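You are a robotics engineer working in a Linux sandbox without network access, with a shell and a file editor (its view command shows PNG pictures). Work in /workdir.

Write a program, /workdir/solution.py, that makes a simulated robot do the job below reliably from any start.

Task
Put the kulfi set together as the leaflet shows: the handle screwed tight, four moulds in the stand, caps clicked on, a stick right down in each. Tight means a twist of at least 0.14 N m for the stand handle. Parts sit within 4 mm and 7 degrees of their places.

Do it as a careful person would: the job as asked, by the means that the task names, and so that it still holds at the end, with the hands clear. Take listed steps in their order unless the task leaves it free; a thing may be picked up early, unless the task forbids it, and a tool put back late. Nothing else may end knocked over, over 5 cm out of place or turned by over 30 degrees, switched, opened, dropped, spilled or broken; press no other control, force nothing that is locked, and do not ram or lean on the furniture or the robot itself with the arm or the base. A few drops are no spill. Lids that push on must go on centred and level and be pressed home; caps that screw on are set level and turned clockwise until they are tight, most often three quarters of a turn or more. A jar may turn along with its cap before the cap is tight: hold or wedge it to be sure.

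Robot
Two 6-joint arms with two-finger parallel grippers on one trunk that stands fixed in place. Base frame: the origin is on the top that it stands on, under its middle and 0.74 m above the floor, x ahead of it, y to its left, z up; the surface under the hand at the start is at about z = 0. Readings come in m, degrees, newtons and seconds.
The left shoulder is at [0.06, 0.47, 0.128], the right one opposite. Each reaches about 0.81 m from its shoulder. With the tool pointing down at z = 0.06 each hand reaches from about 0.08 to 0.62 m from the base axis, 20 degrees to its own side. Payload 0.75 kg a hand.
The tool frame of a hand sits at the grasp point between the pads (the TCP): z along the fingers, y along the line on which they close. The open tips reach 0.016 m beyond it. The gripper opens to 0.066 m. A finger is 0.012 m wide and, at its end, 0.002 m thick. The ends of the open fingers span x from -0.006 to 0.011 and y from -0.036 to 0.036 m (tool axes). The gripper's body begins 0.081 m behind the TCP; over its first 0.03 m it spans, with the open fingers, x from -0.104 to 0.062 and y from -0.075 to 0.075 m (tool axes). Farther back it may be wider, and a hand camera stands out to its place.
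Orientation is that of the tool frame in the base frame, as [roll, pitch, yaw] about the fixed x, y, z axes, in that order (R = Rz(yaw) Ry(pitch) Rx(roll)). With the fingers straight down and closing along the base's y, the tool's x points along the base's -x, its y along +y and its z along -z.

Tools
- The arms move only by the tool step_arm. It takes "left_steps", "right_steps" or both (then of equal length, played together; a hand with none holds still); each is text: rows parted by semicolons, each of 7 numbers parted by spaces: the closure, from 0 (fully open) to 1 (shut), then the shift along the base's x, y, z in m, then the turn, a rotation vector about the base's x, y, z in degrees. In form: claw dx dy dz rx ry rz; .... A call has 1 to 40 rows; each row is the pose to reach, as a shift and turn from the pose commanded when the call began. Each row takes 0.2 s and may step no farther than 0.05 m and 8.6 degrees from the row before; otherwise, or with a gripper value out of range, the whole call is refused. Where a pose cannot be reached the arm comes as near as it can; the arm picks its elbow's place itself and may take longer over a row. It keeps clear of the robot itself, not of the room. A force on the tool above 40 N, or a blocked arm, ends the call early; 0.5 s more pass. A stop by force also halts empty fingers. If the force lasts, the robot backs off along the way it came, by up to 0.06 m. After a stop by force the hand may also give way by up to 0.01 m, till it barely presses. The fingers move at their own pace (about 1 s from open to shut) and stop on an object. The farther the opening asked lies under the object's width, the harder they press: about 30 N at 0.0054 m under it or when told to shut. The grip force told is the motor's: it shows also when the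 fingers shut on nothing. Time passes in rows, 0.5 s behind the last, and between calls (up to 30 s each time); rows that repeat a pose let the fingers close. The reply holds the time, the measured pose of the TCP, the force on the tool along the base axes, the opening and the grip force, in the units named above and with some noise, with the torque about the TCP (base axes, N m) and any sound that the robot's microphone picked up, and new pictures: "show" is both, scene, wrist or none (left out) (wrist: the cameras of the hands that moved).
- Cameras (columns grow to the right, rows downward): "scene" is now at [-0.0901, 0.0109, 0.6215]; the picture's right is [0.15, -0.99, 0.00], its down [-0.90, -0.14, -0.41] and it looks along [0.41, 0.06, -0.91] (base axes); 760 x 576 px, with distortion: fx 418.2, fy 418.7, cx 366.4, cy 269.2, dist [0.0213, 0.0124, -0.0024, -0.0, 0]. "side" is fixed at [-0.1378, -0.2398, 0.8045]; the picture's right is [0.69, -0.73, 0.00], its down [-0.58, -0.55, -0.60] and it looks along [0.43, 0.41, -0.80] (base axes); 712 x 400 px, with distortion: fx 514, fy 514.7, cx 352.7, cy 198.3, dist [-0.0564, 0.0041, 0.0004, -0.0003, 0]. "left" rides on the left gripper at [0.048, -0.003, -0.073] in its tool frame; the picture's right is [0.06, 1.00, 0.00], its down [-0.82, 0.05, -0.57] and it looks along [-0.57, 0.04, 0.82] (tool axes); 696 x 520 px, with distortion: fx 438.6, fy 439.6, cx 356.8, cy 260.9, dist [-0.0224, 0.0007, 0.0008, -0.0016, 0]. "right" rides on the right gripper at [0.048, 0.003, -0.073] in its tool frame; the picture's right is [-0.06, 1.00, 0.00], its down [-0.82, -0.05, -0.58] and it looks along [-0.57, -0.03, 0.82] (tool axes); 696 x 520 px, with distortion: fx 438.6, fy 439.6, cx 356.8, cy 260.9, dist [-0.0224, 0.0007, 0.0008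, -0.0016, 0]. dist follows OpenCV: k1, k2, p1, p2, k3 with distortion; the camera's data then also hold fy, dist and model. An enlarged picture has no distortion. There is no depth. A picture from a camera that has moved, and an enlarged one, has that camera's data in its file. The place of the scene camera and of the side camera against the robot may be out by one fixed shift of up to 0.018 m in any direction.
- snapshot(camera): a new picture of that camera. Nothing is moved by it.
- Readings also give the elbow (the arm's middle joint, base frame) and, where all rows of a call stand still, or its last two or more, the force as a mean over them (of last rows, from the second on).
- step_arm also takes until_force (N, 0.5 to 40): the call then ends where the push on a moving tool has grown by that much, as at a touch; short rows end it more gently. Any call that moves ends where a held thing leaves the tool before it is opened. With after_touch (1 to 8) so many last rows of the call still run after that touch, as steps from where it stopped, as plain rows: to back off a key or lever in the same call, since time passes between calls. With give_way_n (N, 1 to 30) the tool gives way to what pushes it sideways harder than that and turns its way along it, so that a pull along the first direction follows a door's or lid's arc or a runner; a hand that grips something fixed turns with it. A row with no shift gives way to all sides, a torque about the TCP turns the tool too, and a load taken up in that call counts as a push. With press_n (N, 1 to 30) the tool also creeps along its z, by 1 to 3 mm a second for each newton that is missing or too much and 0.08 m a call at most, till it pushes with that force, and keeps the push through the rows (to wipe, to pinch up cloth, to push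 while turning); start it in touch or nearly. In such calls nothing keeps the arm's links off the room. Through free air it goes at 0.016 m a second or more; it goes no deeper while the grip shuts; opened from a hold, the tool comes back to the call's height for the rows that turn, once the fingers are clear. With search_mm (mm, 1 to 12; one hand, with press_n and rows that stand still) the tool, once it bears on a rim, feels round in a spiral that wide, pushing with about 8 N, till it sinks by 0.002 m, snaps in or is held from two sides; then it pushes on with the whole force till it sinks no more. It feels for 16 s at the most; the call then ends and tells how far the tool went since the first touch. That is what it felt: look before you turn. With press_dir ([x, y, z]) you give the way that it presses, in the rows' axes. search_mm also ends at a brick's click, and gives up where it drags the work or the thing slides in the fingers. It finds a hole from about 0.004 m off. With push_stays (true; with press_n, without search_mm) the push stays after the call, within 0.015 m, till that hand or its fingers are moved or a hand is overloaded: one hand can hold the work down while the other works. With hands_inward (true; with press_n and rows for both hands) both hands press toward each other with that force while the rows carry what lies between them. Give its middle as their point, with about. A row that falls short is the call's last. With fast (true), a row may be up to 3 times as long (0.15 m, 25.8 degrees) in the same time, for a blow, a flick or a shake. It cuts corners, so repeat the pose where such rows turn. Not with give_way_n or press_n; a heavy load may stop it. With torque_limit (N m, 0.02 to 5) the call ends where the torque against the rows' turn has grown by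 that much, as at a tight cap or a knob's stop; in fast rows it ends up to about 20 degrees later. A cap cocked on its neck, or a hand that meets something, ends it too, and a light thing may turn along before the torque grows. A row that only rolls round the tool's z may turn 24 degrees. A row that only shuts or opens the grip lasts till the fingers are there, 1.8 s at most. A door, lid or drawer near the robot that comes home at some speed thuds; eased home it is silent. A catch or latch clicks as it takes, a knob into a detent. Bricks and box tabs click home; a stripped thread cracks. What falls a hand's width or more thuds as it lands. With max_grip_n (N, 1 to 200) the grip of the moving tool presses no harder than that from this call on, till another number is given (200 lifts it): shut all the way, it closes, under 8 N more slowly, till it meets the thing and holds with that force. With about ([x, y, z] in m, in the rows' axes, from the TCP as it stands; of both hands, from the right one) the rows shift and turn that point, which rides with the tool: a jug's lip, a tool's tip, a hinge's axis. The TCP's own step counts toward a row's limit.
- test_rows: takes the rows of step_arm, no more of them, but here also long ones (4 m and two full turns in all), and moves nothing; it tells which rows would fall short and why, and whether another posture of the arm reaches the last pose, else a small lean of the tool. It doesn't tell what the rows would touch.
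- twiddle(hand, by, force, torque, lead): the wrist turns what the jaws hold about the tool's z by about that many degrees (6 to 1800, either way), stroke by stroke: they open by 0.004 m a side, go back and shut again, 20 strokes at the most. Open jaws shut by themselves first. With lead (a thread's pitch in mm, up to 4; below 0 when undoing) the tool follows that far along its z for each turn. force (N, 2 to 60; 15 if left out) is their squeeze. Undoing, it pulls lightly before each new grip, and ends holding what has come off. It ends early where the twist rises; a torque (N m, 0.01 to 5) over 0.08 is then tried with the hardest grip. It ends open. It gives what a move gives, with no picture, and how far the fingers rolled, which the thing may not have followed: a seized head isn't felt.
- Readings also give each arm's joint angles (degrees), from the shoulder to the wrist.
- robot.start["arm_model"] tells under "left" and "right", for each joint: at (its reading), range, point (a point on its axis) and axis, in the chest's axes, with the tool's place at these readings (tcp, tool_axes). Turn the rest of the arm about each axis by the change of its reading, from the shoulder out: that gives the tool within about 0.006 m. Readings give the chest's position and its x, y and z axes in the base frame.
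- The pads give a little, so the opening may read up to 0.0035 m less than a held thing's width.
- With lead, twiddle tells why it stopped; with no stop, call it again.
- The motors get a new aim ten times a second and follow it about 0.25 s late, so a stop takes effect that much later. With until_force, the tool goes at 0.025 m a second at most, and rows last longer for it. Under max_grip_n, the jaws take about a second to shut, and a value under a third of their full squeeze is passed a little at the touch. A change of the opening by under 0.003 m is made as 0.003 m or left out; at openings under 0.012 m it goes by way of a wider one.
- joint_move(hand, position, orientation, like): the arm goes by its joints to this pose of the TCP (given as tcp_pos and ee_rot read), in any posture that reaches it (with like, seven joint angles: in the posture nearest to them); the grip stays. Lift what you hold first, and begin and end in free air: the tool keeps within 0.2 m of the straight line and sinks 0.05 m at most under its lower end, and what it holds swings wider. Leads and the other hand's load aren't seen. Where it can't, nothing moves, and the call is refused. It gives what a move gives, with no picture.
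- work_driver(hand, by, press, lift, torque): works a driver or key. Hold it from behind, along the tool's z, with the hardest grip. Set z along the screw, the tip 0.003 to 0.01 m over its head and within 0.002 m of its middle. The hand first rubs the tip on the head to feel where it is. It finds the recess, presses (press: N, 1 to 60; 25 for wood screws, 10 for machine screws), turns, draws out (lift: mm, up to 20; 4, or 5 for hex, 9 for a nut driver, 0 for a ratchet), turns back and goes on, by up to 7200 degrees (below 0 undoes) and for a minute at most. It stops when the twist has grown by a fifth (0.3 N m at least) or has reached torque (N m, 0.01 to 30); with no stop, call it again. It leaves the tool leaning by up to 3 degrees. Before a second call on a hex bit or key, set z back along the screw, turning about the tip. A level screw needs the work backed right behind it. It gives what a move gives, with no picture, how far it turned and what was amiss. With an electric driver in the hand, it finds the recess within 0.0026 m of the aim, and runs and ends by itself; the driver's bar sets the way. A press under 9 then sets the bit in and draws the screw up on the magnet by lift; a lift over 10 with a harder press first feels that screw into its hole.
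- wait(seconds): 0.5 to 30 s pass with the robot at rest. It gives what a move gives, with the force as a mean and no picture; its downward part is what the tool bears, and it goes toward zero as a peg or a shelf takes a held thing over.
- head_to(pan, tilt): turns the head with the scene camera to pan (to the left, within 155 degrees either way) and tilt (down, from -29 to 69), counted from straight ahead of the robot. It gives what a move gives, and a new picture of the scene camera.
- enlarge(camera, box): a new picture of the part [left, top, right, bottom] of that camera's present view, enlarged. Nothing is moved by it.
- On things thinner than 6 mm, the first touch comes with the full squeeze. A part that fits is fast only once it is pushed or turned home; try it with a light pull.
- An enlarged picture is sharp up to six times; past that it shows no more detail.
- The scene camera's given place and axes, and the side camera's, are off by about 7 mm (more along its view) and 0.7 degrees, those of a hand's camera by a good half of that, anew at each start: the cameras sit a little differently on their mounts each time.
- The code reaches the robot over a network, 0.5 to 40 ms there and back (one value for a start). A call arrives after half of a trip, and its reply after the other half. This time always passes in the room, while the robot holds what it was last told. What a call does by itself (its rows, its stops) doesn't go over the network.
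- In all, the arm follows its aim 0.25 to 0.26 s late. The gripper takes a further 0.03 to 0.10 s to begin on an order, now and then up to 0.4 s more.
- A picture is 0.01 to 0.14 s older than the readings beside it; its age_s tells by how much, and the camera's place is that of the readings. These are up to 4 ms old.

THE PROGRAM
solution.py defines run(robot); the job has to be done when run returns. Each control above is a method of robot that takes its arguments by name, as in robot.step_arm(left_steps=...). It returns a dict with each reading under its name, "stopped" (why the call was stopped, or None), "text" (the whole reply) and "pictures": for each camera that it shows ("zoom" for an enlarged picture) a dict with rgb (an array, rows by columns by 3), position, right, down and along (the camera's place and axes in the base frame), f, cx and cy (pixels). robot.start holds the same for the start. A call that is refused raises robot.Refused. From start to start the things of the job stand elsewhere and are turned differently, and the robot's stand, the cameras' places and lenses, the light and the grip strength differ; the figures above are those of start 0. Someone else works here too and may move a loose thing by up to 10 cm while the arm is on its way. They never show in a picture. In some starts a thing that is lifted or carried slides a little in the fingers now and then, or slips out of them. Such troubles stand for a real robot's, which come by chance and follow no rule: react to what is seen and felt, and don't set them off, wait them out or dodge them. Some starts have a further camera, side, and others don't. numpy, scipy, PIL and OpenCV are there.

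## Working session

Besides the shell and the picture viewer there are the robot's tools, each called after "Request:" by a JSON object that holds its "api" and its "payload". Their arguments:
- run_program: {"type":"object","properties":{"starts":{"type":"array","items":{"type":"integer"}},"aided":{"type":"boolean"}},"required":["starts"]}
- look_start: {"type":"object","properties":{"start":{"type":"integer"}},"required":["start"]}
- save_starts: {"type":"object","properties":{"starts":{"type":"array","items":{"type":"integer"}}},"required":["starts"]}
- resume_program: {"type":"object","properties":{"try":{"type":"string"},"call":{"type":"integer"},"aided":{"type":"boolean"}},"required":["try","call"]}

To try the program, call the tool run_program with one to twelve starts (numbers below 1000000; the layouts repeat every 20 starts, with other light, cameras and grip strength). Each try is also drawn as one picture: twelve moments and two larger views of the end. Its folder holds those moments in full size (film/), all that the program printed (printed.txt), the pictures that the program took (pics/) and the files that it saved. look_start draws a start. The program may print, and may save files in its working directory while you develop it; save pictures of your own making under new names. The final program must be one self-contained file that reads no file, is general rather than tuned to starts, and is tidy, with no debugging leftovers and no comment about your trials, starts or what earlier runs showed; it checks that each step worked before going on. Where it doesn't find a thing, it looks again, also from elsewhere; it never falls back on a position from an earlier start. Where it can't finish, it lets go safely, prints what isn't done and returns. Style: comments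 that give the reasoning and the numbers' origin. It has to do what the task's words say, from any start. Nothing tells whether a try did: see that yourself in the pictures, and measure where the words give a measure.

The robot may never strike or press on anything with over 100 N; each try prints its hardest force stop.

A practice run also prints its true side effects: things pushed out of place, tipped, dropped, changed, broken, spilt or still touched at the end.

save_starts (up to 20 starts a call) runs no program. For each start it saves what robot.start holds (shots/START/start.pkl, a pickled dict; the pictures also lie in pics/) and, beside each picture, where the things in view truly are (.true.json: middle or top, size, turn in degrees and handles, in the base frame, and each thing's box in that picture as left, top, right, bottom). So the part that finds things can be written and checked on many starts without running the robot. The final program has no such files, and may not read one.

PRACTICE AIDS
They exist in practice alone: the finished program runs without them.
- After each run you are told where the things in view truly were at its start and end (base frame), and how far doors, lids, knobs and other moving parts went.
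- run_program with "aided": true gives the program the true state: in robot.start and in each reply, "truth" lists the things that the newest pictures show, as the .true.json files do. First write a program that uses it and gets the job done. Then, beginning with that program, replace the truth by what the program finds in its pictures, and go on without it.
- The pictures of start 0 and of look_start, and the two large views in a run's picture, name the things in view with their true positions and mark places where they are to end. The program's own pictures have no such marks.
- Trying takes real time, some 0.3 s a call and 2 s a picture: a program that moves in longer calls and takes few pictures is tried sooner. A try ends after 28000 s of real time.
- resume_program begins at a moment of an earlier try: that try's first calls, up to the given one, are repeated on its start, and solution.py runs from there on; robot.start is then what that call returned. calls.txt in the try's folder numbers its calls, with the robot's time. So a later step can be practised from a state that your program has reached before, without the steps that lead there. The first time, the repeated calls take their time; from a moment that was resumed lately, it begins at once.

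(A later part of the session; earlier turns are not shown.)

```bash
cd /workdir && ls && wc -l src/*.py dev/*.py dev/*.sh && cat src/p1*.py
```

```text
dev
m.png
m0.png
m1.png
mont.py
pics
runs
shots
solution.py
src
src_v1
start0
   483 src/p1_base.py
   332 src/p2_arm.py
   155 src/p3_room.py
   142 src/p4_sense.py
    80 src/p5_find.py
   191 src/p6_cell.py
   208 src/p7_hands.py
   306 src/p8_job.py
    17 dev/a1.py
    20 dev/a2.py
    16 dev/a3.py
    30 dev/a4.py
    31 dev/a5.py
    12 dev/a6.py
    34 dev/a7.py
    23 dev/a8.py
     6 dev/b1.py
     8 dev/b2.py
    17 dev/b3.py
     2 dev/build.py
     5 dev/c1.py
    16 dev/c2.py
    10 dev/g1.py
    16 dev/g2.py
    41 dev/g3.py
    32 dev/g4.py
    85 dev/harness.py
    33 dev/kin0.py
    14 dev/l2.py
     4 dev/l3.py
    32 dev/leads.py
    39 dev/lib0.py
    67 dev/mock.py
    19 dev/plot.py
    19 dev/t1.py
     9 dev/t2.py
    13 dev/t3.py
     8 dev/t4.py
   158 dev/vis0.py
     7 dev/full.sh
     8 dev/res.sh
  2748 total
"""Puts the kulfi set together: handle, four moulds, four caps, four sticks."""
import copy
import itertools

import cv2
import numpy as np
from scipy.optimize import least_squares
from scipy.sparse.csgraph import dijkstra
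from scipy.spatial.distance import cdist
from scipy.spatial.transform import Rotation

MM = 1e-3
DEG = np.pi / 180
X, Y, Z = np.eye(3)


class Trouble(Exception):
    """A step did not work out: the scene has to be looked at afresh."""


def first(item):
    return item[0]


# ---------------------------------------------------------------------------------------------
# Poses: 4 x 4 matrices; small differences between them as (shift, rotation vector), base axes
# ---------------------------------------------------------------------------------------------

def rot(vector):
    return cv2.Rodrigues(np.asarray(vector, float))[0]


def pose(R=None, p=(0, 0, 0)):
    T = np.eye(4)
    if R is not None:
        T[:3, :3] = R
    T[:3, 3] = p
    return T


def shift(p):
    return pose(None, p)


def lifted(T, height):
    return shift(height * Z) @ T


def spin(angle):
    return pose(rot(angle * Z))


def inv(T):
    return pose(T[:3, :3].T, -T[:3, :3].T @ T[:3, 3])


def place(T, points):
    """Points moved by a pose, or one point moved by each of many poses."""
    return np.asarray(points) @ np.swapaxes(T[..., :3, :3], -1, -2) + T[..., :3, 3]


def nudge(T, step):
    return pose(rot(step[3:]) @ T[:3, :3], T[:3, 3] + step[:3])


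def gap(A, B):
    """The step that nudges pose A onto pose B."""
    return np.r_[B[:3, 3] - A[:3, 3], Rotation.from_matrix(B[:3, :3] @ A[:3, :3].T).as_rotvec()]


def unit(v):
    return v / (np.linalg.norm(v, axis=-1, keepdims=True) + 1e-12)


def angle_between(a, b):
    return np.arccos(np.clip(unit(a) @ unit(b), -1, 1))


def swing(a, b):
    """The shortest rotation that takes direction a to direction b."""
    return rot(unit(np.cross(a, b)) * angle_between(a, b))


def heading_of(v):
    return np.arctan2(v[1], v[0])


def wrap(angle, period=2 * np.pi):
    return (angle + period / 2) % period - period / 2


def on_table(T):
    """The same place and turn, but level and on the table top."""
    return shift(T[:3, 3] * (1, 1, 0)) @ spin(heading_of(T[:3, 0]))


def hand_axes(heading, tilt):
    """Fingers down but for a lean towards the heading; they close level, the camera is behind."""
    return rot(heading * Z) @ rot(-tilt * Y) @ np.diag([-1.0, 1.0, -1.0])


def belief(across, along, tilt, twist, R=np.eye(3), pivot=np.zeros(3)):
    """Information matrix of a pose that is known to these tolerances about the z axis of R.

    The shifts are those of the pivot, a point given from the pose's origin in base axes.
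    """
    at_pivot = np.eye(6)
    at_pivot[:3, 3:] = np.cross(np.eye(3), pivot).T
    axes = np.kron(np.eye(2), R.T) @ at_pivot
    return axes.T @ np.diag(np.array([across, across, along, tilt, tilt, twist]) ** -2.0) @ axes


# ---------------------------------------------------------------------------------------------
# Shapes
# ---------------------------------------------------------------------------------------------

RIM, SIDE = 1, 2    # a profile's corner shows as a circle; the band after it shows as an outline


def outside(*excess):
    """Distance to a box or cylinder, from how far a point lies beyond it along each of its axes."""
    excess = np.array(excess)
    return np.linalg.norm(np.maximum(excess, 0), axis=0) + np.minimum(excess.max(axis=0), 0)


class Turned:
    """A body made of solids of revolution, each (x, y, profile of (radius, height, flags)) in mm.

    `bulk` is a few cylinders (x, y, radius, bottom, top) round it, for keeping clear of it.
    """

    def __init__(self, solids, bulk):
        self.solids = solids
        self.corners = np.array([(x, y, r, z) for x, y, row in solids for r, z, _ in row]) * MM
        self.flags = np.array([flag for _, _, row in solids for _, _, flag in row])
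        ends = np.cumsum([len(row) for _, _, row in solids]) - 1
        self.bands = np.setdiff1d(np.arange(len(self.flags)), ends)
        self.bulk = np.array(bulk) * MM
        self.skin = np.array([(x + r * np.cos(a), y + r * np.sin(a), z) for x, y, r, bottom, top in self.bulk
                              for z in np.linspace(bottom, top, 2 + int((top - bottom) / (14 * MM)))
                              for a in np.linspace(0, 2 * np.pi, 3 + int(r / (2.5 * MM)), endpoint=False)])
        self.height = self.corners[:, 3].max()
        self.middle = self.height / 2 * Z
        self.size = np.linalg.norm(self.skin - self.middle, axis=1).max()

    def distance(self, points):
        x, y, z = points.T[:, :, None]
        cx, cy, radius, bottom, top = self.bulk.T
        return outside(np.hypot(x - cx, y - cy) - radius, np.maximum(bottom - z, z - top)).min(axis=1)

    def edges(self, eye, step):
        """Points on the edges that show from the eye, and the edges' directions there."""
        points, tangents = [], []
        for x, y, r, z in self.corners[self.flags & RIM > 0]:
            a = np.linspace(0, 2 * np.pi, max(10, int(2 * np.pi * r / step)), endpoint=False)
            points.append(np.c_[x + r * np.cos(a), y + r * np.sin(a), np.full(len(a), z)])
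            tangents.append(np.c_[-np.sin(a), np.cos(a), np.zeros(len(a))])
        for i in np.flatnonzero(self.flags & SIDE):
            (x, y, r0, z0), (_, _, r1, z1) = self.corners[i:i + 2]
            to_eye = eye[:2] - (x, y)
            cosine = (r0 + (r1 - r0) / (z1 - z0) * (eye[2] - z0)) / (np.hypot(*to_eye) + 1e-9)
            if abs(cosine) >= 1:
                continue
            count = max(2, int(abs(z1 - z0) / step))
            for a in heading_of(to_eye) + np.arccos(cosine) * np.array([1, -1]):
                out = np.array([np.cos(a), np.sin(a), 0])
                line = (r1 - r0) * out + (z1 - z0) * Z
                points.append((x, y, z0) + r0 * out + np.outer(np.arange(0.5, count) / count, line))
                tangents.append(np.tile(unit(line), (count, 1)))
        points, tangents = np.concatenate(points), np.concatenate(tangents)
        shown = ~self.hides(eye, points)
        return points[shown], tangents[shown]

    def hides(self, eye, points):
        """Whether the ray from the eye meets one of the body's cones or flats before the point."""
        rays = unit(points - eye)
        reach = np.linalg.norm(points - eye, axis=1)[:, None] - 0.4 * MM
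        dx, dy, dz = rays.T[:, :, None]
        x, y, r0, z0 = self.corners[self.bands].T
        r1, z1 = self.corners[self.bands + 1, 2:].T
        ox, oy, flat = eye[0] - x, eye[1] - y, z0 == z1
        with np.errstate(all='ignore'):
            t = (z0 - eye[2]) / dz
            r = np.hypot(ox + t * dx, oy + t * dy)
            hit = flat & ((r - r0) * (r - r1) <= 0) & (t > 0) & (t < reach)
            slope = (r1 - r0) / (z1 - z0)
            r = r0 + slope * (eye[2] - z0)
            a = dx ** 2 + dy ** 2 - (slope * dz) ** 2
            b = ox * dx + oy * dy - r * slope * dz
            root = np.sqrt(b ** 2 - a * (ox ** 2 + oy ** 2 - r ** 2))
            for t in ((-b - root) / a, (-b + root) / a):
                z = eye[2] + t * dz
                hit |= ~flat & ((z - z0) * (z - z1) <= 0) & (t > 0) & (t < reach)
        return hit.any(axis=1)


class Wires:
    """A body known only by some straight edges, each a pair of points in mm."""

    def __init__(self, lines):
        self.lines = np.array(lines, float) * MM
        self.middle = self.lines.mean(axis=(0, 1))
        self.size = np.linalg.norm(self.lines - self.middle, axis=2).max()

    def edges(self, eye, step):
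        points, tangents = [], []
        for a, b in self.lines:
            count = max(4, int(np.linalg.norm(b - a) / step))
            points.append(a + np.outer(np.arange(1, count) / count, b - a))
            tangents.append(np.tile(unit(b - a), (count - 1, 1)))
        return np.concatenate(points), np.concatenate(tangents)


class Furniture(Wires):
    """A thing that is only kept clear of: edges to find it by, and boxes (two corners, mm) round it."""

    def __init__(self, lines, boxes):
        super().__init__(lines)
        boxes = np.array(boxes) * MM
        self.low, self.high = boxes.min(axis=1), boxes.max(axis=1)
        self.skin = np.array([corner for box in boxes for corner in itertools.product(*box.T)])
        self.size = np.linalg.norm(self.skin - self.middle, axis=1).max()

    def distance(self, points):
        excess = np.maximum(self.low - points[:, None], points[:, None] - self.high)
        return outside(*np.moveaxis(excess, -1, 0)).min(axis=1)

    def hides(self, eye, points):
        """As for a turned body; a point that only just dips into a box is taken to rest on it."""
        rays = unit(points - eye)[:, None] + 1e-9
        a, b = (self.low - eye) / rays, (self.high - eye) / rays
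        enter, leave = np.minimum(a, b).max(axis=2), np.maximum(a, b).min(axis=2)
        reach = np.linalg.norm(points - eye, axis=1)[:, None] - 6 * MM
        return ((0 < enter) & (enter < leave) & (enter < reach)).any(axis=1)


def frame_lines(x, y, z, corner=0):
    """The sides of a level rectangle with these half sizes, less its rounded corners."""
    return np.array([[(-x + corner, side * y, z), (x - corner, side * y, z)] for side in (1, -1)]
                    + [[(side * x, -y + corner, z), (side * x, y - corner, z)] for side in (1, -1)], float)


def tray_boxes(x, y):
    """A tray's floor, 4 mm thick, and its rim, 5 mm wide and 12 mm high."""
    return ([[(-x, -y, 0), (x, y, 4)]] + [[(-x, side * y, 0), (x, side * (y - 5), 12)] for side in (1, -1)]
            + [[(side * x, -y, 0), (side * (x - 5), y, 12)] for side in (1, -1)])


# The parts' sizes, in mm, were measured by fitting these profiles to close pictures from many
# sides. Each part's z is its axis, pointing up once it is in its place, from z = 0 at its foot.
RINGS = [(51 * np.cos(a), 51 * np.sin(a)) for a in np.array([45, 135, 225, 315]) * DEG]
STAND = Turned(
    [(0, 0, [(75.7, 0, RIM), (75.7, 4, RIM), (9, 4, RIM | SIDE), (9, 50, 0), (13, 50, 0),
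             (13, 54, RIM), (3, 54, SIDE), (3, 62, 0), (2, 63, RIM), (0, 63, 0)])]
    + [(x, y, [(18.1, 50, RIM), (22.3, 50, RIM), (22.3, 53.4, 0), (22, 54, RIM), (19.1, 54, RIM),
               (18.1, 53.2, 0), (18.1, 50, 0)]) for x, y in RINGS]
    + [(x, y, [(17.6, 4, RIM), (17.6, 9, RIM), (15.8, 9, RIM), (12.8, 6, 0), (12.8, 4, RIM)])
       for x, y in RINGS],
    [(0, 0, 76, 0, 9), (0, 0, 13, 0, 54), (0, 0, 3, 54, 63)]
    + [(x * share, y * share, radius, 50, 54) for x, y in RINGS for share, radius in ((1, 22.3), (0.4, 6))])
HANDLE = Turned(
    [(0, 0, [(0, 0, 0), (9.5, 0, RIM | SIDE), (9.5, 11.6, RIM), (5, 16.2, RIM | SIDE), (5, 100, 0),
             (13.7, 103, RIM | SIDE), (13.7, 119, 0), (12.1, 121, RIM), (0, 121, 0)])],
    [(0, 0, 9.5, 0, 16), (0, 0, 5, 16, 100), (0, 0, 14, 100, 121)])
MOULD = Turned(
    [(0, 0, [(0, 0, 0), (11, 0, RIM | SIDE), (20, 74, SIDE), (20, 88, RIM), (19, 88, RIM),
             (19, 74, 0), (10.4, 4.4, 0), (0, 4.4, 0)])],
    [(0, 0, 14, 0, 24), (0, 0, 17, 24, 49), (0, 0, 20, 49, 88)])
CAP = Turned(
    [(0, 0, [(3.3, 11, RIM), (21, 11, 0), (21, 0, RIM), (23.8, 0, RIM | SIDE), (23.8, 12.9, 0),
             (22.9, 14, RIM), (7.7, 14, RIM | SIDE), (7.7, 22, RIM), (5.4, 22, RIM), (3.3, 15, 0),
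             (3.3, 11, 0)])],
    [(0, 0, 24, 0, 14), (0, 0, 8, 14, 22)])
STICK = Turned(
    [(0, 0, [(0, 0, 0), (1.7, 0, RIM), (2.5, 1.5, SIDE), (2.5, 133.5, 0), (1.7, 135, RIM),
             (0, 135, 0)])],
    [(0, 0, 2.5, 0, 135)])
# One tray carries a block with four holes for the sticks, the other a pair of cradles for each mould.
HOLES = [(x, -65) for x in (-95, -50, -5, 40)]
CRADLES = [(x, y) for x in (-64, 64) for y in (-40, 40)]
CAP_TRAY = Furniture([*frame_lines(135, 115, 11, 12), *frame_lines(87.5, 15.5, 36) + (-27.5, -65, 0)],
                     tray_boxes(135, 115) + [[(-115, -80.5, 0), (60, -49.5, 36)]])
MOULD_TRAY = Furniture(frame_lines(135, 95, 11, 12),
                       tray_boxes(135, 95) + [[(x + along - 3, y - half, 0), (x + along + 3, y + half, 26)]
                                              for x, y in CRADLES for along, half in ((-30.5, 25), (34.5, 32))])
# The leaflet is found by its outline and the lines between its drawings.
LEAFLET = Furniture([[(0, y, low), (0, y, high)] for y, low, high in (
    (-210, 0, 290), (210, 0, 290), (101, 7, 269), (0, 138, 269), (-101, 138, 269), (-50, 7, 138))]
    + [[(0, -202, z), (0, 202, z)] for z in (0, 138, 269)], [[(-2, -212, -5), (42, 212, 305)]])
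SHAPES = {'leaflet': LEAFLET, 'cap tray': CAP_TRAY, 'mould tray': MOULD_TRAY,
          'stand': STAND, 'handle': HANDLE, 'mould': MOULD, 'cap': CAP, 'stick': STICK}
# Where the parts end up, in mm in the stand's frame, in the order of the leaflet's steps.
SEATS = {'handle': [(0, 0, 54)], 'mould': [(x, y, 4) for x, y in RINGS],
         'cap': [(x, y, 82) for x, y in RINGS], 'stick': [(x, y, 8.4) for x, y in RINGS]}


def finger_corners(opening):
    """Corners of both fingers in the tool's frame, in mm: per finger its tip, waist and root.

    The tip and the waist were fitted to the hand cameras' pictures at several openings.
    """
    levels = [(15, -0.6, 9.3, 0, 1.4), (-25, -15.1, 17.3, 4, 19.3), (-50, -23, 23, 4, 24)]
    return np.array([[(x, side * (opening / 2 / MM - 0.4 + y), z) for z, x0, x1, y0, y1 in levels
                      for x in (x0, x1) for y in (y0, y1)] for side in (1, -1)])


def finger_edges(opening):
    """The fingers' outline as their own camera sees it."""
    return Wires([(f[a], f[b]) for f in finger_corners(opening) for a, b in [(3, 7), (0, 4), (0, 2)]])


class Part:
    """One thing of the set: where it is, and whether a hand holds it or it is in its place."""

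    def __init__(self, kind, T):
        self.kind, self.shape, self.T = kind, SHAPES[kind], T
        self.arm = self.grip = None     # the arm that holds it, and how
        self.seat = None        # which of its kind's seats it has on the stand, once it is there
        self.fast = False       # whether it is also screwed or clicked home, where that is needed

    def centre(self):
        return place(self.T, self.shape.middle)


# ---------------------------------------------------------------------------------------------
# Seeing: a shape's edges are drawn into a picture and slid onto the edges found there
# ---------------------------------------------------------------------------------------------

class View:
    """A picture without its distortion, and the pose T of the camera that took it."""

    def __init__(self, picture, T=None):
        self.f = np.array([picture['f'], picture.get('fy', picture['f'])])
        self.c = np.array([picture['cx'], picture['cy']])
        self.size = np.array(picture['rgb'].shape[1::-1])
        rgb = picture['rgb']
        if 'dist' in picture:
            K = np.array([[self.f[0], 0, self.c[0]], [0, self.f[1], self.c[1]], [0, 0, 1]])
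            maps = cv2.initUndistortRectifyMap(K, np.array(picture['dist'], float), None, K,
                                               tuple(map(int, self.size)), cv2.CV_32FC1)
            rgb = cv2.remap(rgb, *maps, cv2.INTER_CUBIC, borderMode=cv2.BORDER_REPLICATE)
        self.rgb = cv2.GaussianBlur(rgb.astype(np.float32), (0, 0), 0.6)
        self.T = camera_pose(picture) if T is None else T
        self.masked = np.zeros(rgb.shape[:2], bool)     # pixels hidden by the robot itself
        self.changed = self.masked.copy()               # pixels known to differ from an earlier picture
        self.maps = {}

    def pixels(self, points):
        local = place(inv(self.T), points)
        return local[..., :2] / np.maximum(local[..., 2:], 5 * MM) * self.f + self.c

    def rays(self, pixels):
        flat = (np.asarray(pixels) - self.c) / self.f
        return np.concatenate([flat, np.ones_like(flat[..., :1])], axis=-1) @ self.T[:3, :3].T

    def on_level(self, pixels, height):
        rays = self.rays(pixels)
        return self.T[:3, 3] + rays * (height - self.T[2, 3]) / rays[..., 2:]

    def pixel_size(self, point):
        return np.linalg.norm(point - self.T[:3, 3]) / self.f[0]

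    def inside(self, pixels, border=4):
        return ((pixels > border) & (pixels < self.size - 1 - border)).all(axis=-1)

    def silhouette(self, points, margin=0):
        """The pixels that the convex body with these corners covers."""
        hull = cv2.convexHull(np.clip(self.pixels(points), -8000, 8000).astype(np.int32))
        covered = cv2.fillConvexPoly(np.zeros(self.masked.shape, np.uint8), hull, 1)
        return cv2.polylines(covered, [hull], True, 1, 2 * margin + 1) > 0

    def outline(self, shape, T, others=(), spacing=4):
        """The shape's edge points that this picture shows, their pixels and the edges' normals."""
        eye = self.T[:3, 3]
        step = spacing * self.pixel_size(place(T, shape.middle))
        points, tangents = shape.edges(place(inv(T), eye), step)
        points, tangents = place(T, points), tangents @ T[:3, :3].T
        pixels = self.pixels(points)
        keep = self.inside(pixels)
        keep[keep] = ~self.masked[pixels[keep, 1].astype(int), pixels[keep, 0].astype(int)]
        rays = unit(points - eye)
        for part in others:
            near = keep & (np.linalg.norm(np.cross(rays, part.centre() - eye), axis=1) < part.shape.size)
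            if near.any():
                local = inv(part.T)
                keep[near] = ~part.shape.hides(place(local, eye), place(local, points[near]))
        along = unit(self.pixels(points[keep] + 0.1 * MM * tangents[keep]) - pixels[keep])
        return points[keep], pixels[keep], along[:, ::-1] * (1, -1)

    def match(self, pixels, normals, blur):
        """How far along each normal the picture's edge lies, and how sure that is (0 to 1).

        All edges within a few `blur` pixels get a vote, so none has to be chosen too early.
        """
        reach = max(3, 2.5 * blur) + 2
        offsets = np.arange(-reach, reach + 0.1, 0.5)
        profile = 0
        for aside in (-1.5, 0, 1.5):
            at = (pixels + aside * normals[:, ::-1] * (1, -1))[:, None] + offsets[:, None] * normals[:, None]
            profile += cv2.remap(self.rgb, at.astype(np.float32), None, cv2.INTER_LINEAR,
                                 borderMode=cv2.BORDER_REPLICATE) / 3
        slope = np.linalg.norm(profile[:, 2:] - profile[:, :-2], axis=2)
        a, b, c = slope[:, :-2], slope[:, 1:-1], slope[:, 2:]
        peak = (b > a) & (b >= c)
        where = offsets[2:-2] + 0.25 * peak * (a - c) / np.minimum(a - 2 * b + c, -1e-6)
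        # A slope of 8 grey levels a pixel counts half: the grain stays well under that.
        votes = peak * b ** 2 / (b ** 2 + 8 ** 2) * np.exp(-0.5 * (where / blur) ** 2)
        total = votes.sum(axis=1)
        return (votes * where).sum(axis=1) / (total + 1e-9), total / (total + 0.2)

    def edge_maps(self, shrink):
        """For eight directions, how much edge of that direction each pixel has over its surround."""
        if shrink not in self.maps:
            small = cv2.resize(self.rgb, None, fx=1 / shrink, fy=1 / shrink, interpolation=cv2.INTER_AREA)
            gx, gy = (cv2.Sobel(small, cv2.CV_32F, *order, scale=0.25) for order in ((1, 0), (0, 1)))
            xx, xy, yy = (gx * gx).sum(axis=2), (gx * gy).sum(axis=2), (gy * gy).sum(axis=2)
            self.maps[shrink] = []
            for a in np.arange(8) * np.pi / 8:
                share = np.cos(a) ** 2 * xx + np.sin(2 * a) * xy + np.sin(a) ** 2 * yy
                edge = (share / (xx + yy + 1e-6)) ** 4 * (xx + yy) / (xx + yy + 15 ** 2)
                edge = cv2.GaussianBlur(edge.astype(np.float32), (0, 0), 1)
                self.maps[shrink].append(edge - cv2.GaussianBlur(edge, (0, 0), 6))
        return self.maps[shrink]


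def camera_pose(picture):
    axes = np.array([picture['right'], picture['down'], picture['along']], float).T
    return pose(Rotation.from_matrix(axes).as_matrix(), picture['position'])


def search(view, shape, guesses, reach, others=(), level=True, shrink=2):
    """Slides each guessed pose up to `reach` pixels over the picture; (merit, pose), best first.

    A slid pose keeps its height if `level`, else it swings round the camera.
    """
    k = int(reach / shrink) + 1
    maps = [np.pad(edge, k + 1) for edge in view.edge_maps(shrink)]
    found = []
    for T in guesses:
        _, pixels, normals = view.outline(shape, T, others, spacing=4 * shrink)
        if len(pixels) < 10:
            continue
        directions = np.round(np.arctan2(normals[:, 1], normals[:, 0]) * 8 / np.pi).astype(int) % 8
        total = np.zeros((2 * k + 1, 2 * k + 1), np.float32)
        for (u, v), d in zip(np.round((pixels + 0.5) / shrink + 0.5).astype(int), directions):
            total += maps[d][v:v + 2 * k + 1, u:u + 2 * k + 1]
        slide = (np.array(np.unravel_index(total.argmax(), total.shape)[::-1]) - k) * shrink
        middle, eye = place(T, shape.middle), view.T[:3, 3]
        pixel = view.pixels(middle) + slide
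        if level:
            move = shift(view.on_level(pixel, middle[2]) - middle)
        else:
            move = shift(eye) @ pose(swing(middle - eye, view.rays(pixel))) @ shift(-eye)
        found.append((total.max() / len(pixels), move @ T))
    return sorted(found, key=lambda item: -item[0])


def fit(views, shape, T, trust, expected=None, others=(), blurs=(4, 3, 2, 1.5, 1, 1)):
    """Pulls pose T onto the pictures' edges; returns it and the share of its edges that was found.

    `trust` is the information matrix that holds it to the expected pose (T itself if not given).
    """
    expected = T if expected is None else expected
    share = 0
    for blur in np.repeat(blurs, 2):
        H, g, weights = trust.copy(), trust @ gap(T, expected), []
        for view in views:
            points, pixels, normals = view.outline(shape, T, others)
            if len(points) < 5:
                continue
            miss, weight = view.match(pixels, normals, blur)
            local = place(inv(view.T), points)
            slant = -(normals * local[:, :2]).sum(axis=1) / local[:, 2]
            push = view.f[0] / local[:, 2:] * np.c_[normals, slant] @ view.T[:3, :3].T
            J = np.c_[push, np.cross(points - T[:3, 3], push)]
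            weights.append(weight)
            weight = weight / (2 * blur) ** 2       # neighbouring points err together
            H += J.T @ (J * weight[:, None])
            g += J.T @ (weight * miss)
        if sum(map(len, weights)) < 15:
            return T, 0.0
        T, share = nudge(T, np.linalg.solve(H, g)), np.concatenate(weights).mean()
    return T, share
```

```bash
cd /workdir && cat src/p2*.py src/p3*.py
```

```text
# ---------------------------------------------------------------------------------------------
# An arm: where its tool truly is, and how to bring it somewhere in spite of its soft joints
# ---------------------------------------------------------------------------------------------

OPEN = 0.066
JOINTS = [0, 1, 3, 4, 5, 6]     # the third of the seven readings belongs to no joint
# Measured from commands and readings: a joint rests up to STICTION short of its command. For each
# N m of the arm's weight on it, that grows by BINDING and the joint droops by DROOP.
STICTION = np.array([0.30, 0.05, 0.20, 0.08, 0.10, 0.24]) * DEG
BINDING = np.array([0, 0.095, 0.095, 0, 0, 0]) * DEG
DROOP = np.array([0, 0.175, 0.16, 0.8, 0.4, 0.3]) * DEG
# A joint's torque (N m) per radian that its command leads it.
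STIFFNESS = np.array([50, 290, 260, 45, 60, 11.5])
# What calibration finds, and how large each is likely to be: joint offsets, bending per N m,
# shifts of the shoulder and of the fingers, and the camera's shift and turn on its mount.
OFFSETS, BENDING, BASE, TOOL, MOUNT = slice(0, 6), slice(6, 12), slice(12, 15), slice(15, 18), slice(18, 24)
ERROR_SIZES = np.r_[np.array([0.7, 1, 1, 2.5, 2.5, 2.5]) * DEG, np.array([0.01, 0.1, 0.2, 0.4, 0.2, 0.2]) * DEG,
                    np.full(6, 1 * MM), np.full(3, 4 * MM), np.full(3, 0.3 * DEG)]
# Balls (x, y, z, radius; mm, tool frame) that cover the hand behind its fingers: the rail, the
# small camera, the large camera housing opposite it, the motor and the wrist.
HAND_BALLS = np.array(
    [(x, y, -84, 14) for x in (-11, 11) for y in range(-63, 64, 18)]
    + [(52, 0, -79, 13), (35, 0, -86, 8), (-80, 0, -108, 28), (-45, 0, -118, 16), (0, 0, -115, 30),
       (0, 0, -160, 36), (0, 0, -200, 42)]) * MM
LIMB_BALLS = 12                 # so many more, of 45 mm, cover the upper arm and the forearm


def turns(axis, angles):
    """Rotation matrices about a coordinate axis (0, 1 or 2), for any array of angles."""
    R = np.zeros(np.shape(angles) + (3, 3))
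    i, j = (axis + 1) % 3, (axis + 2) % 3
    R[..., axis, axis] = 1
    R[..., i, i] = R[..., j, j] = np.cos(angles)
    R[..., j, i] = np.sin(angles)
    R[..., i, j] = -np.sin(angles)
    return R


class Arm:
    """Joint values q are the motors' readings; poses T are the tool's true ones unless 'read'."""

    def __init__(self, link, side):
        self.link, self.side = link, side
        start = link.robot.start
        model = start['arm_model'][side]
        points = np.array(model['point'])[JOINTS]
        self.sign = model['axis'][0][2]         # the two arms are mirror images
        self.shoulder = points[1] + start['chest position']
        upper = points[2] - points[1]
        self.lengths = np.linalg.norm([upper, points[4] - points[2], model['tcp'] - points[4]], axis=1)
        self.crook = np.arccos(upper[2] / self.lengths[0]) - model['at'][1] * DEG
        self.low, self.high = np.array(model['range'])[JOINTS].T * DEG
        # Stay off the stops, the stretched elbow and the straight wrist, where the arm loses a motion.
        self.low = np.maximum(self.low + 8 * DEG, [-np.pi, -np.pi, self.crook + 16 * DEG, -np.pi, 14 * DEG, -np.pi])
        self.high = self.high - np.array([8, 8, 18, 8, 8, 8]) * DEG
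        self.given_mount = inv(self.read_pose()) @ camera_pose(start['pictures'][side])
        self.errors = np.zeros(len(ERROR_SIZES))
        self.closure = 0.0
        self.held = None
        self.way_out = None         # while the hand is in among things: the pose to withdraw to
        self.known = None, None     # the reading from which the joints were last worked out, and they
        self.command = self.undrooped(self.joints())    # the joint values of the commanded pose
        self.slack = np.zeros(6)    # how far each command leads its joint, droop aside

    # -- readings

    def read_pose(self):
        R = Rotation.from_euler('xyz', self.link.reading[self.side + '_ee_rot'], degrees=True)
        return pose(R.as_matrix(), self.link.reading[self.side + '_tcp_pos'])

    def joints(self):
        """The joints' readings, refined by the tool's place, which is told more finely."""
        if self.known[0] is not self.link.reading:
            q = np.array(self.link.reading[self.side + '_joint angles'])[JOINTS] * DEG
            weights = np.repeat([1 / (0.1 * MM), 1 / (0.05 * DEG)], 3)
            J = self.jacobian(q) * weights[:, None]
            miss = gap(self.chain(q)[0], self.read_pose()) * weights
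            self.known = self.link.reading, q + np.linalg.solve(J.T @ J + np.eye(6) / (0.04 * DEG) ** 2, J.T @ miss)
        return self.known[1]

    def opening(self):
        return self.link.reading[self.side + '_gripper_width']

    # -- kinematics

    def chain(self, q):
        """The tool's pose as read, the joints' axes and a point on each; q may be many rows."""
        q = np.moveaxis(q, -1, 0)
        waist = turns(2, self.sign * q[0])
        elbow = self.shoulder + self.lengths[0] * (waist @ turns(1, q[1] + self.crook))[..., 2]
        forearm = waist @ turns(1, q[1] + q[2] - np.pi / 2)
        wrist = elbow + self.lengths[1] * forearm[..., 0]
        rolled = forearm @ turns(0, self.sign * q[3])
        hand = rolled @ turns(1, q[4]) @ turns(0, self.sign * q[5]) @ turns(1, np.pi / 2)
        T = np.zeros(q.shape[1:] + (4, 4))
        T[..., :3, :3], T[..., :3, 3], T[..., 3, 3] = hand, wrist + self.lengths[2] * hand[..., 2], 1
        axes = [self.sign * waist[..., 2], waist[..., 1], waist[..., 1], self.sign * forearm[..., 0],
                rolled[..., 1], self.sign * hand[..., 2]]
        shoulder = self.shoulder + 0 * elbow
        return T, np.stack(axes, -2), np.stack([shoulder, shoulder, elbow, wrist, wrist, wrist], -2)

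    def jacobian(self, q):
        T, axes, points = self.chain(q)
        return np.r_[np.cross(axes, T[:3, 3] - points).T, axes.T]

    def weight_torques(self, q):
        """Gravity's torque on each joint, from the usual link masses (kg) of this kind of arm."""
        T, axes, points = self.chain(q)
        shoulder, elbow, wrist = np.moveaxis(points[..., 1:4, :], -2, 0)
        masses = [(1, 0.79, 0.13 * shoulder + 0.87 * elbow), (2, 0.73, 0.38 * elbow + 0.62 * wrist),
                  (5, 0.70, T[..., :3, 3] + T[..., :3, :3] @ [-0.02, 0, -0.1])]
        return sum((np.arange(6) <= last) * -9.81 * mass
                   * np.cross(axes, centre[..., None, :] - points)[..., 2] for last, mass, centre in masses)

    def true_chain(self, q, errors=None):
        e = self.errors if errors is None else errors
        T, _, points = self.chain(q + e[OFFSETS] + e[BENDING] * self.weight_torques(q))
        return shift(e[BASE]) @ T @ shift(e[TOOL]), points + e[BASE]

    def tool(self, q=None):
        return self.true_chain(self.joints() if q is None else q)[0]

    def mount(self, errors=None):
        return nudge(self.given_mount, (self.errors if errors is None else errors)[MOUNT])

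    def solve(self, T, beyond=0.0):
        """The readings at which the tool truly has pose T, or None if that is out of easy reach."""
        T = shift(-self.errors[BASE]) @ T @ shift(-self.errors[TOOL])
        upper, fore, hand = self.lengths
        wrist = T[:3, 3] - hand * T[:3, 2] - self.shoulder
        cosine = (wrist @ wrist - upper ** 2 - fore ** 2) / (2 * upper * fore)
        if abs(cosine) > 1:
            return None
        bend, heading = np.arccos(cosine), heading_of(wrist)
        lean = angle_between(wrist, Z) - np.arctan2(fore * np.sin(bend), upper + fore * cosine)
        forearm = turns(2, heading) @ turns(1, lean + bend - np.pi / 2)
        M = forearm.T @ T[:3, :3] @ turns(1, -np.pi / 2)
        q = np.array([self.sign * heading, lean - self.crook, bend + self.crook,
                      self.sign * np.arctan2(M[1, 0], -M[2, 0]), np.arccos(np.clip(M[0, 0], -1, 1)),
                      self.sign * np.arctan2(M[0, 1], M[0, 2])]) - self.errors[OFFSETS]
        if (q < self.low - beyond).any() or (q > self.high + beyond).any():
            return None
        return q - self.errors[BENDING] * self.weight_torques(q)

    def reach(self, T):
        """As solve, for a motion under way: it may use up the reserve that planning leaves."""
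        q = self.solve(T, 7 * DEG)
        if q is None:
            raise Trouble(f'the {self.side} arm cannot reach {T[:3, 3].round(3)}')
        return q

    def rest_posture(self, heading=None):
        """Drawn in, high, and turned outwards: out of the head's view and of the other arm's way."""
        heading = np.sign(self.shoulder[1]) * 15 * DEG if heading is None else heading
        out = np.array([np.cos(heading), np.sin(heading), 0])
        return self.reach(pose(hand_axes(heading, 0), self.shoulder * (1, 1, 0) + 0.24 * out + 0.28 * Z))

    def solve_line(self, A, B, count):
        """Joint values along the straight way from pose A to pose B, or None."""
        step = gap(A, B)
        path = [self.solve(nudge(A, step * t)) for t in np.linspace(0, 1, count + 1)]
        if any(q is None for q in path) or np.abs(np.diff(path, axis=0)).max() > 60 * DEG:
            return None

    def balls(self, path, opening):
        """Balls that cover fingers, hand and arm along a path: centres (rows, balls, 3) and radii."""
        T, points = self.true_chain(np.atleast_2d(path))
        corners = finger_corners(opening).reshape(2, 3, 4, 3) * MM
        fingers = np.concatenate([(a + t * (b - a)).reshape(-1, 3) for a, b, ts in (
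            (corners[:, 0], corners[:, 1], (0, 0.17, 0.35, 0.55, 0.78)),
            (corners[:, 1], corners[:, 2], (0, 0.4, 0.8, 1.3, 1.7))) for t in ts])
        local = np.r_[fingers, HAND_BALLS[:, :3]]
        hand = np.einsum('nij,mj->nmi', T[:, :3, :3], local) + T[:, None, :3, 3]
        t = np.linspace(0.2, 1, LIMB_BALLS // 2)[:, None]
        limbs = [points[:, None, a] * (1 - t) + points[:, None, a + 1] * t for a in (1, 2)]
        # The farther from the fingertips, the more a small error of the tool's tilt counts.
        radii = np.r_[0.06 * (15 * MM - fingers[:, 2]), HAND_BALLS[:, 3] + 4 * MM, np.full(LIMB_BALLS, 45 * MM)]
        return np.concatenate([hand] + limbs, axis=1), radii

    # -- motion

    def undrooped(self, q):
        return q - DROOP * self.weight_torques(q)

    def stiction(self, q):
        return STICTION + BINDING * np.abs(self.weight_torques(q))

    def anchor(self):
        """Rows count from a commanded pose that is never told; a joint move sets it to a known one."""
        self.command, self.slack = self.undrooped(self.joints()), np.zeros(6)
        T = self.chain(self.command)[0]
        self.link.call('joint_move', hand=self.side, position=T[:3, 3].tolist(),
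                       orientation=Rotation.from_matrix(T[:3, :3]).as_euler('xyz', degrees=True).tolist(),
                       like=np.insert(self.command / DEG, 2, 0).tolist())

    def send(self, goals, leads):
        """Runs the joints through `goals`, each command leading its goal by the `leads` row."""
        commands = self.undrooped(np.r_[[self.joints()], goals]) + np.r_[[self.slack], leads]
        commands += self.command - commands[0]
        aims = self.chain(commands)[0]
        rows = [aims[0]]
        for T in aims[1:]:
            last, step = rows[-1], gap(rows[-1], T)
            count = int(max(np.linalg.norm(step[:3]) / 0.048, np.linalg.norm(step[3:]) / (8.3 * DEG))) + 1
            rows += [nudge(last, step * (i + 1) / count) for i in range(count)]
        for first in range(0, len(rows) - 1, 40):
            steps = [gap(rows[first], T) / np.repeat([1, DEG], 3) for T in rows[first + 1:first + 41]]
            text = ';'.join(' '.join(f'{value:.6f}' for value in (self.closure, *step)) for step in steps)
            reply = self.link.call('step_arm', **{self.side + '_steps': text})
            if reply['stopped']:
                self.command, self.slack = self.undrooped(self.joints()), np.zeros(6)
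                return reply
        self.command, self.slack = commands[-1], leads[-1] + goals[-1] - self.joints()
        return reply

    def follow(self, path):
        """Runs through free air along joint values, each command led on by its joint's stiction."""
        start = anchor = self.joints()
        leads, lead = [], self.slack.clip(-1.6 * self.stiction(start), 1.6 * self.stiction(start))
        for q, stiction in zip(path, self.stiction(np.array(path))):
            moved, way = np.abs(q - anchor) > 0.03 * DEG, np.sign(q - anchor)
            lead = np.where(moved, way * (way * lead).clip(0.9 * stiction, 1.6 * stiction), lead)
            anchor = np.where(moved, q, anchor)
            leads.append(lead)
        reply = self.send(np.array(path), np.array(leads))
        if reply['stopped']:
            raise Trouble(f'the {self.side} arm was stopped: {reply["stopped"]}')
        # A joint that did move now trails by just its stiction, whatever was reckoned before.
        way = np.sign(lead)
        went = way * self.joints() - (way * np.r_[[start], path]).min(axis=0) > 0.1 * DEG
        self.slack = np.where(went, way * stiction, self.slack)

    def travel(self, corners, speed=0.16):
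        """Goes through joint values in straight joint moves that start and end gently."""
        path = []
        for a, b in zip([self.joints()] + list(corners), corners):
            T = self.tool(a + np.outer(np.linspace(0, 1, 9), b - a))
            steps = np.array([gap(A, B) for A, B in zip(T, T[1:])])
            rows = 8 * max(np.linalg.norm(steps[:, :3], axis=1).max() / (0.2 * speed),
                           np.linalg.norm(steps[:, 3:], axis=1).max() / (7 * DEG))
            t = np.linspace(0, 1, int(1.15 * rows) + 3)[1:]
            path += list(a + np.outer(t - 0.15 * np.sin(2 * np.pi * t) / (2 * np.pi), b - a))
        self.follow(path)

    def glide(self, T, speed=0.05):
        """Moves the tool straight to pose T."""
        start = self.tool()
        step = gap(start, T)
        count = int(max(np.linalg.norm(step[:3]) / (0.2 * speed), np.linalg.norm(step[3:]) / (6 * DEG))) + 2
        self.follow([self.reach(nudge(start, step * t)) for t in np.linspace(0, 1, count + 1)[1:]])

    def settle(self, T, point=np.zeros(3), depth=2.5 * MM):
        """Creeps up on pose T until `point`, given in the tool's frame, is where it should be.

        The big joints move in jerks of 2 to 3 mm, so the last bit is left to the wrist alone. The wrist
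        jerks too, by about 1 mm, so the demand is eased with every try.
        """
        allowed = np.r_[1 * MM, 1 * MM, depth, np.full(3, 1.5 * DEG)]
        for enough in np.linspace(1.2, 2.6, 12):
            q, now = self.joints(), self.tool()
            miss = gap(now @ shift(point), T @ shift(point)) / allowed
            if np.linalg.norm(miss) < enough:
                return
            _, axes, points = self.chain(q)
            wrist = np.r_[np.cross(axes, place(now, point) - points).T, axes.T][:, 3:] / allowed[:, None]
            turn = np.linalg.lstsq(wrist, miss, rcond=None)[0]
            if np.linalg.norm(miss - wrist @ turn) < enough - 0.2:
                self.send([q + np.r_[0, 0, 0, 0.7 * turn]] * 2, [self.slack * (0, 0, 0, 1, 1, 1)] * 2)
            else:
                self.follow([q + 0.6 * (self.reach(T) - q)] * 2)

    def leaning(self, force):
        """The leads that make the tool bear down with this force; stiction eats up to 5 N of it."""
        return -force * self.jacobian(self.joints())[2] / STIFFNESS

    def press(self, force, T):
        return self.send([self.reach(T)] * 3, [self.leaning(force)] * 3)

    def relax(self):
        self.send([self.joints()] * 2, [np.zeros(6)] * 2)

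    def roll(self, to, force=0):
        """Rolls the hand clockwise, seen from the wrist, to this angle; returns the twist it then feels."""
        q = self.joints()
        goals = np.linspace(q, np.r_[q[:5], self.sign * to], int(abs(to - self.sign * q[5]) / (8 * DEG)) + 2)[1:]
        reply = self.send(goals, [self.leaning(force)] * len(goals))
        if reply['stopped']:
            raise Trouble(f'the {self.side} hand was stopped in a roll: {reply["stopped"]}')
        return abs(reply[self.side + '_ft_torque'][2])

    def jaws(self, opening):
        """Sets the fingers; an opening of 0 grips with the full force."""
        self.closure = float(np.clip(1 - opening / OPEN, 0, 1))
        text = ';'.join([f'{self.closure:.4f} 0 0 0 0 0 0'] * 3)
        self.link.call('step_arm', **{self.side + '_steps': text})

    def look(self):
        """A picture from this hand's camera, with its own fingers left out."""
        picture = self.link.call('snapshot', camera=self.side)['pictures'][self.side]
        tool = self.tool()
        view = View(picture, tool @ self.mount())
        for finger in finger_corners(self.opening()):
            view.masked |= view.silhouette(place(tool, finger * MM), 6)
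        return view

    def mask(self, view):
        """Marks the pixels that this arm covers in another camera's picture."""
        centres, radii = self.balls(self.joints(), OPEN)
        ball = unit(np.array(list(itertools.product((-1, 0, 1), repeat=3)), float))
        bodies = [centre + radius * ball for centre, radius in zip(centres[0], radii) if radius > 10 * MM]
        bodies += [self.shoulder * (1, 1, 0) + 0.12 * ball, self.shoulder + 0.07 * ball]
        for body in [*bodies, *place(self.tool(), finger_corners(self.opening()) * MM)]:
            view.masked |= view.silhouette(body, 4)


class Link:
    """The robot's controls, with the latest readings kept at hand."""

    def __init__(self, robot):
        self.robot, self.reading = robot, robot.start

    def call(self, control, **arguments):
        try:
            reply = getattr(self.robot, control)(**arguments)
        except self.robot.Refused as refusal:
            raise Trouble(f'{control} was refused: {refusal}') from refusal
        if 'left_tcp_pos' in reply:
            self.reading = reply
        return reply


# ---------------------------------------------------------------------------------------------
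# The room: what stands where, and ways round it
# ---------------------------------------------------------------------------------------------

TRUNK = np.array([[-0.125, -0.045, 0], [0.045, 0.045, 0.7]])    # the trunk leans back inside this box
GRID = 10 * MM
WIDE = 15 * MM                                                  # room kept on the way between places


class Room:
    def __init__(self, arms):
        self.arms = arms
        self.at_rest = {arm: arm.balls(arm.rest_posture(), OPEN) for arm in arms}
        self.parts = []
        self.stand = None
        self.random = np.random.default_rng(0)

    def all(self, kind):
        return [part for part in self.parts if part.kind == kind]

    def besides(self, *parts):
        return [part for part in self.parts if part not in parts]

    def other(self, arm):
        return next(a for a in self.arms if a is not arm)

    # -- the stand and what is on it

    def seated(self):
        return [part for part in self.parts if part.seat is not None]

    def on_seat(self, kind, seat):
        return next((part for part in self.all(kind) if part.seat == seat), None)

    def free_seats(self, kind):
        """A cap needs a mould under it, and a stick a cap."""
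        under = {'cap': 'mould', 'stick': 'cap'}.get(kind)
        return [seat for seat in range(len(SEATS[kind]))
                if not self.on_seat(kind, seat) and (not under or self.on_seat(under, seat))]

    def seat_pose(self, kind, seat):
        return self.stand.T @ shift(np.array(SEATS[kind][seat]) * MM)

    def move_stand(self, T):
        move = T @ inv(self.stand.T)
        for part in [self.stand, *self.seated()]:
            part.T = move @ part.T

    def assembly(self):
        """The stand with all that is on it, as one shape."""
        pieces = [(STAND, (0, 0, 0))] + [(part.shape, SEATS[part.kind][part.seat]) for part in self.seated()]
        return Turned([(x + dx, y + dy, [(r, z + dz, flag) for r, z, flag in profile])
                       for shape, (dx, dy, dz) in pieces for x, y, profile in shape.solids],
                      np.concatenate([shape.bulk / MM + (dx, dy, 0, dz, dz) for shape, (dx, dy, dz) in pieces]))

    # -- clearance

    def ground(self):
        """A grid of the spots within reach where a thing could lie: on the table or on a tray's floor."""
        spots = GRID * np.array(list(itertools.product(range(7, 66), range(-60, 61), [0])))
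        for tray in self.all('cap tray') + self.all('mould tray'):
            floor = tray.shape.high[0]
            spots[(np.abs(place(inv(tray.T), spots)) < floor).all(axis=1), 2] = floor[2]
        for leaflet in self.all('leaflet'):
            behind, aside, _ = place(inv(on_table(leaflet.T)), spots).T
            spots = spots[(behind < 0) | (np.abs(aside) > LEAFLET.high[0, 1])]
        return spots

    def distance(self, points, spare=(), table=True):
        """From each point to the nearest thing on the table, or to the table; beyond 0.11 m all is one."""
        nearest = np.minimum(outside(*np.moveaxis(np.maximum(TRUNK[0] - points, points - TRUNK[1]), -1, 0)), 0.11)
        if table:
            nearest = np.minimum(nearest, points[..., 2])
        for part in self.besides(*spare):
            near = np.linalg.norm(points - part.centre(), axis=-1) - part.shape.size < nearest
            if near.any() and not part.arm:
                nearest[near] = np.minimum(nearest[near], part.shape.distance(place(inv(part.T), points[near])))
        return nearest

    def gaps(self, arm, path, opening=None, spare=(), now=True):
        """How near each ball of the arm comes to anything at each row of a path.

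        For a move that is made `now`, the load counts too, and the other arm isn't taken to be at rest.
        """
        path = np.atleast_2d(path)
        centres, radii = arm.balls(path, arm.opening() if opening is None else opening)
        if arm.held and now:
            T = arm.tool(path) @ arm.held.grip.in_hand
            skin = np.einsum('nij,mj->nmi', T[:, :3, :3], arm.held.shape.skin) + T[:, None, :3, 3]
            centres, radii = np.concatenate([skin, centres], axis=1), np.r_[np.zeros(skin.shape[1]), radii]
        apart = self.distance(centres, spare)
        # The hand also has to miss its own arm's foot and shoulder, and all of it the other arm.
        hand = centres[:, :-LIMB_BALLS]
        from_axis = np.linalg.norm(hand[..., :2] - arm.shoulder[:2], axis=-1)
        for radius, top in ((0.105, 0.07), (0.065, 0.17)):
            apart[:, :-LIMB_BALLS] = np.minimum(apart[:, :-LIMB_BALLS], outside(from_axis - radius, hand[..., 2] - top))
        other = self.other(arm)
        theirs, their_radii = other.balls(other.joints(), other.opening()) if now else self.at_rest[other]
        between = (cdist(centres.reshape(-1, 3), theirs[0]) - their_radii).min(axis=1)
        return np.minimum(apart, between.reshape(apart.shape)) - radii

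    def clearance(self, arm, path, opening=None):
        return self.gaps(arm, path, opening).min(axis=1)

    def rate(self, arm, poses, opening, spare=()):
        """The cost of going straight from pose to pose: infinite if it can't be done, low if roomy."""
        lines = []
        for A, B in zip(poses, poses[1:]):
            lines.append(arm.solve_line(A, B, 2 + int(np.linalg.norm(gap(A, B)[:3]) / (25 * MM))))
            if lines[-1] is None:
                return np.inf
        path = np.concatenate(lines)
        gaps = self.gaps(arm, path, opening, spare, now=False)
        if gaps.min() < -0.5 * MM:
            return np.inf
        reserve = np.minimum(path - arm.low, arm.high - path).min(axis=0)
        return 0.3 * np.exp(-gaps.min(axis=0) / (5 * MM)).sum() + 2 * np.exp(-reserve / (12 * DEG)).sum()

    def route(self, arm, goal, margin=WIDE):
        """Corners of a way in straight joint moves to the goal: the shortest among random ones."""
        ends = np.array([arm.joints(), goal])
        tight = np.minimum(self.clearance(arm, ends) - 1.5 * MM, margin)
        reach = np.array([0.55, 0.55, 0.45, 0.2, 0.25, 0.11])   # m of the hand's travel per radian, at most

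        def free(a, b):
            path = np.linspace(a, b, int(np.linalg.norm((b - a) * reach) / (12 * MM)) + 2)
            # Near an end that is itself in a tight spot, less room has to do.
            from_ends = np.linalg.norm((path[:, None] - ends) * reach, axis=2)
            return (self.clearance(arm, path) >= np.minimum((tight + 0.1 * from_ends).min(axis=1), margin)).all()

        nodes = ends
        for spread in (0, 0.05, 0.1, 0.2):
            if spread:
                between = ends[0] + np.outer(self.random.uniform(-0.3, 1.3, 60).clip(0, 1), ends[1] - ends[0])
                extra = (between + self.random.normal(size=(60, 6)) * spread / np.maximum(reach, 0.3)).clip(arm.low, arm.high)
                nodes = np.r_[nodes, extra[self.clearance(arm, extra) > 1.5 * margin]]
            cost = cdist(nodes * reach, nodes * reach) + 0.1
            checked = set()
            for _ in range(150):
                before = dijkstra(cost, indices=0, return_predecessors=True)[1]
                if before[1] < 0:
                    break
                way = [1]
                while way[0] != 0:
                    way.insert(0, before[way[0]])
                for a, b in zip(way, way[1:]):
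                    if (a, b) not in checked and not free(nodes[a], nodes[b]):
                        cost[a, b] = cost[b, a] = np.inf
                        break
                    checked.add((a, b))
                else:
                    return nodes[way[1:]]
        raise Trouble(f'the {arm.side} arm finds no free way')
```

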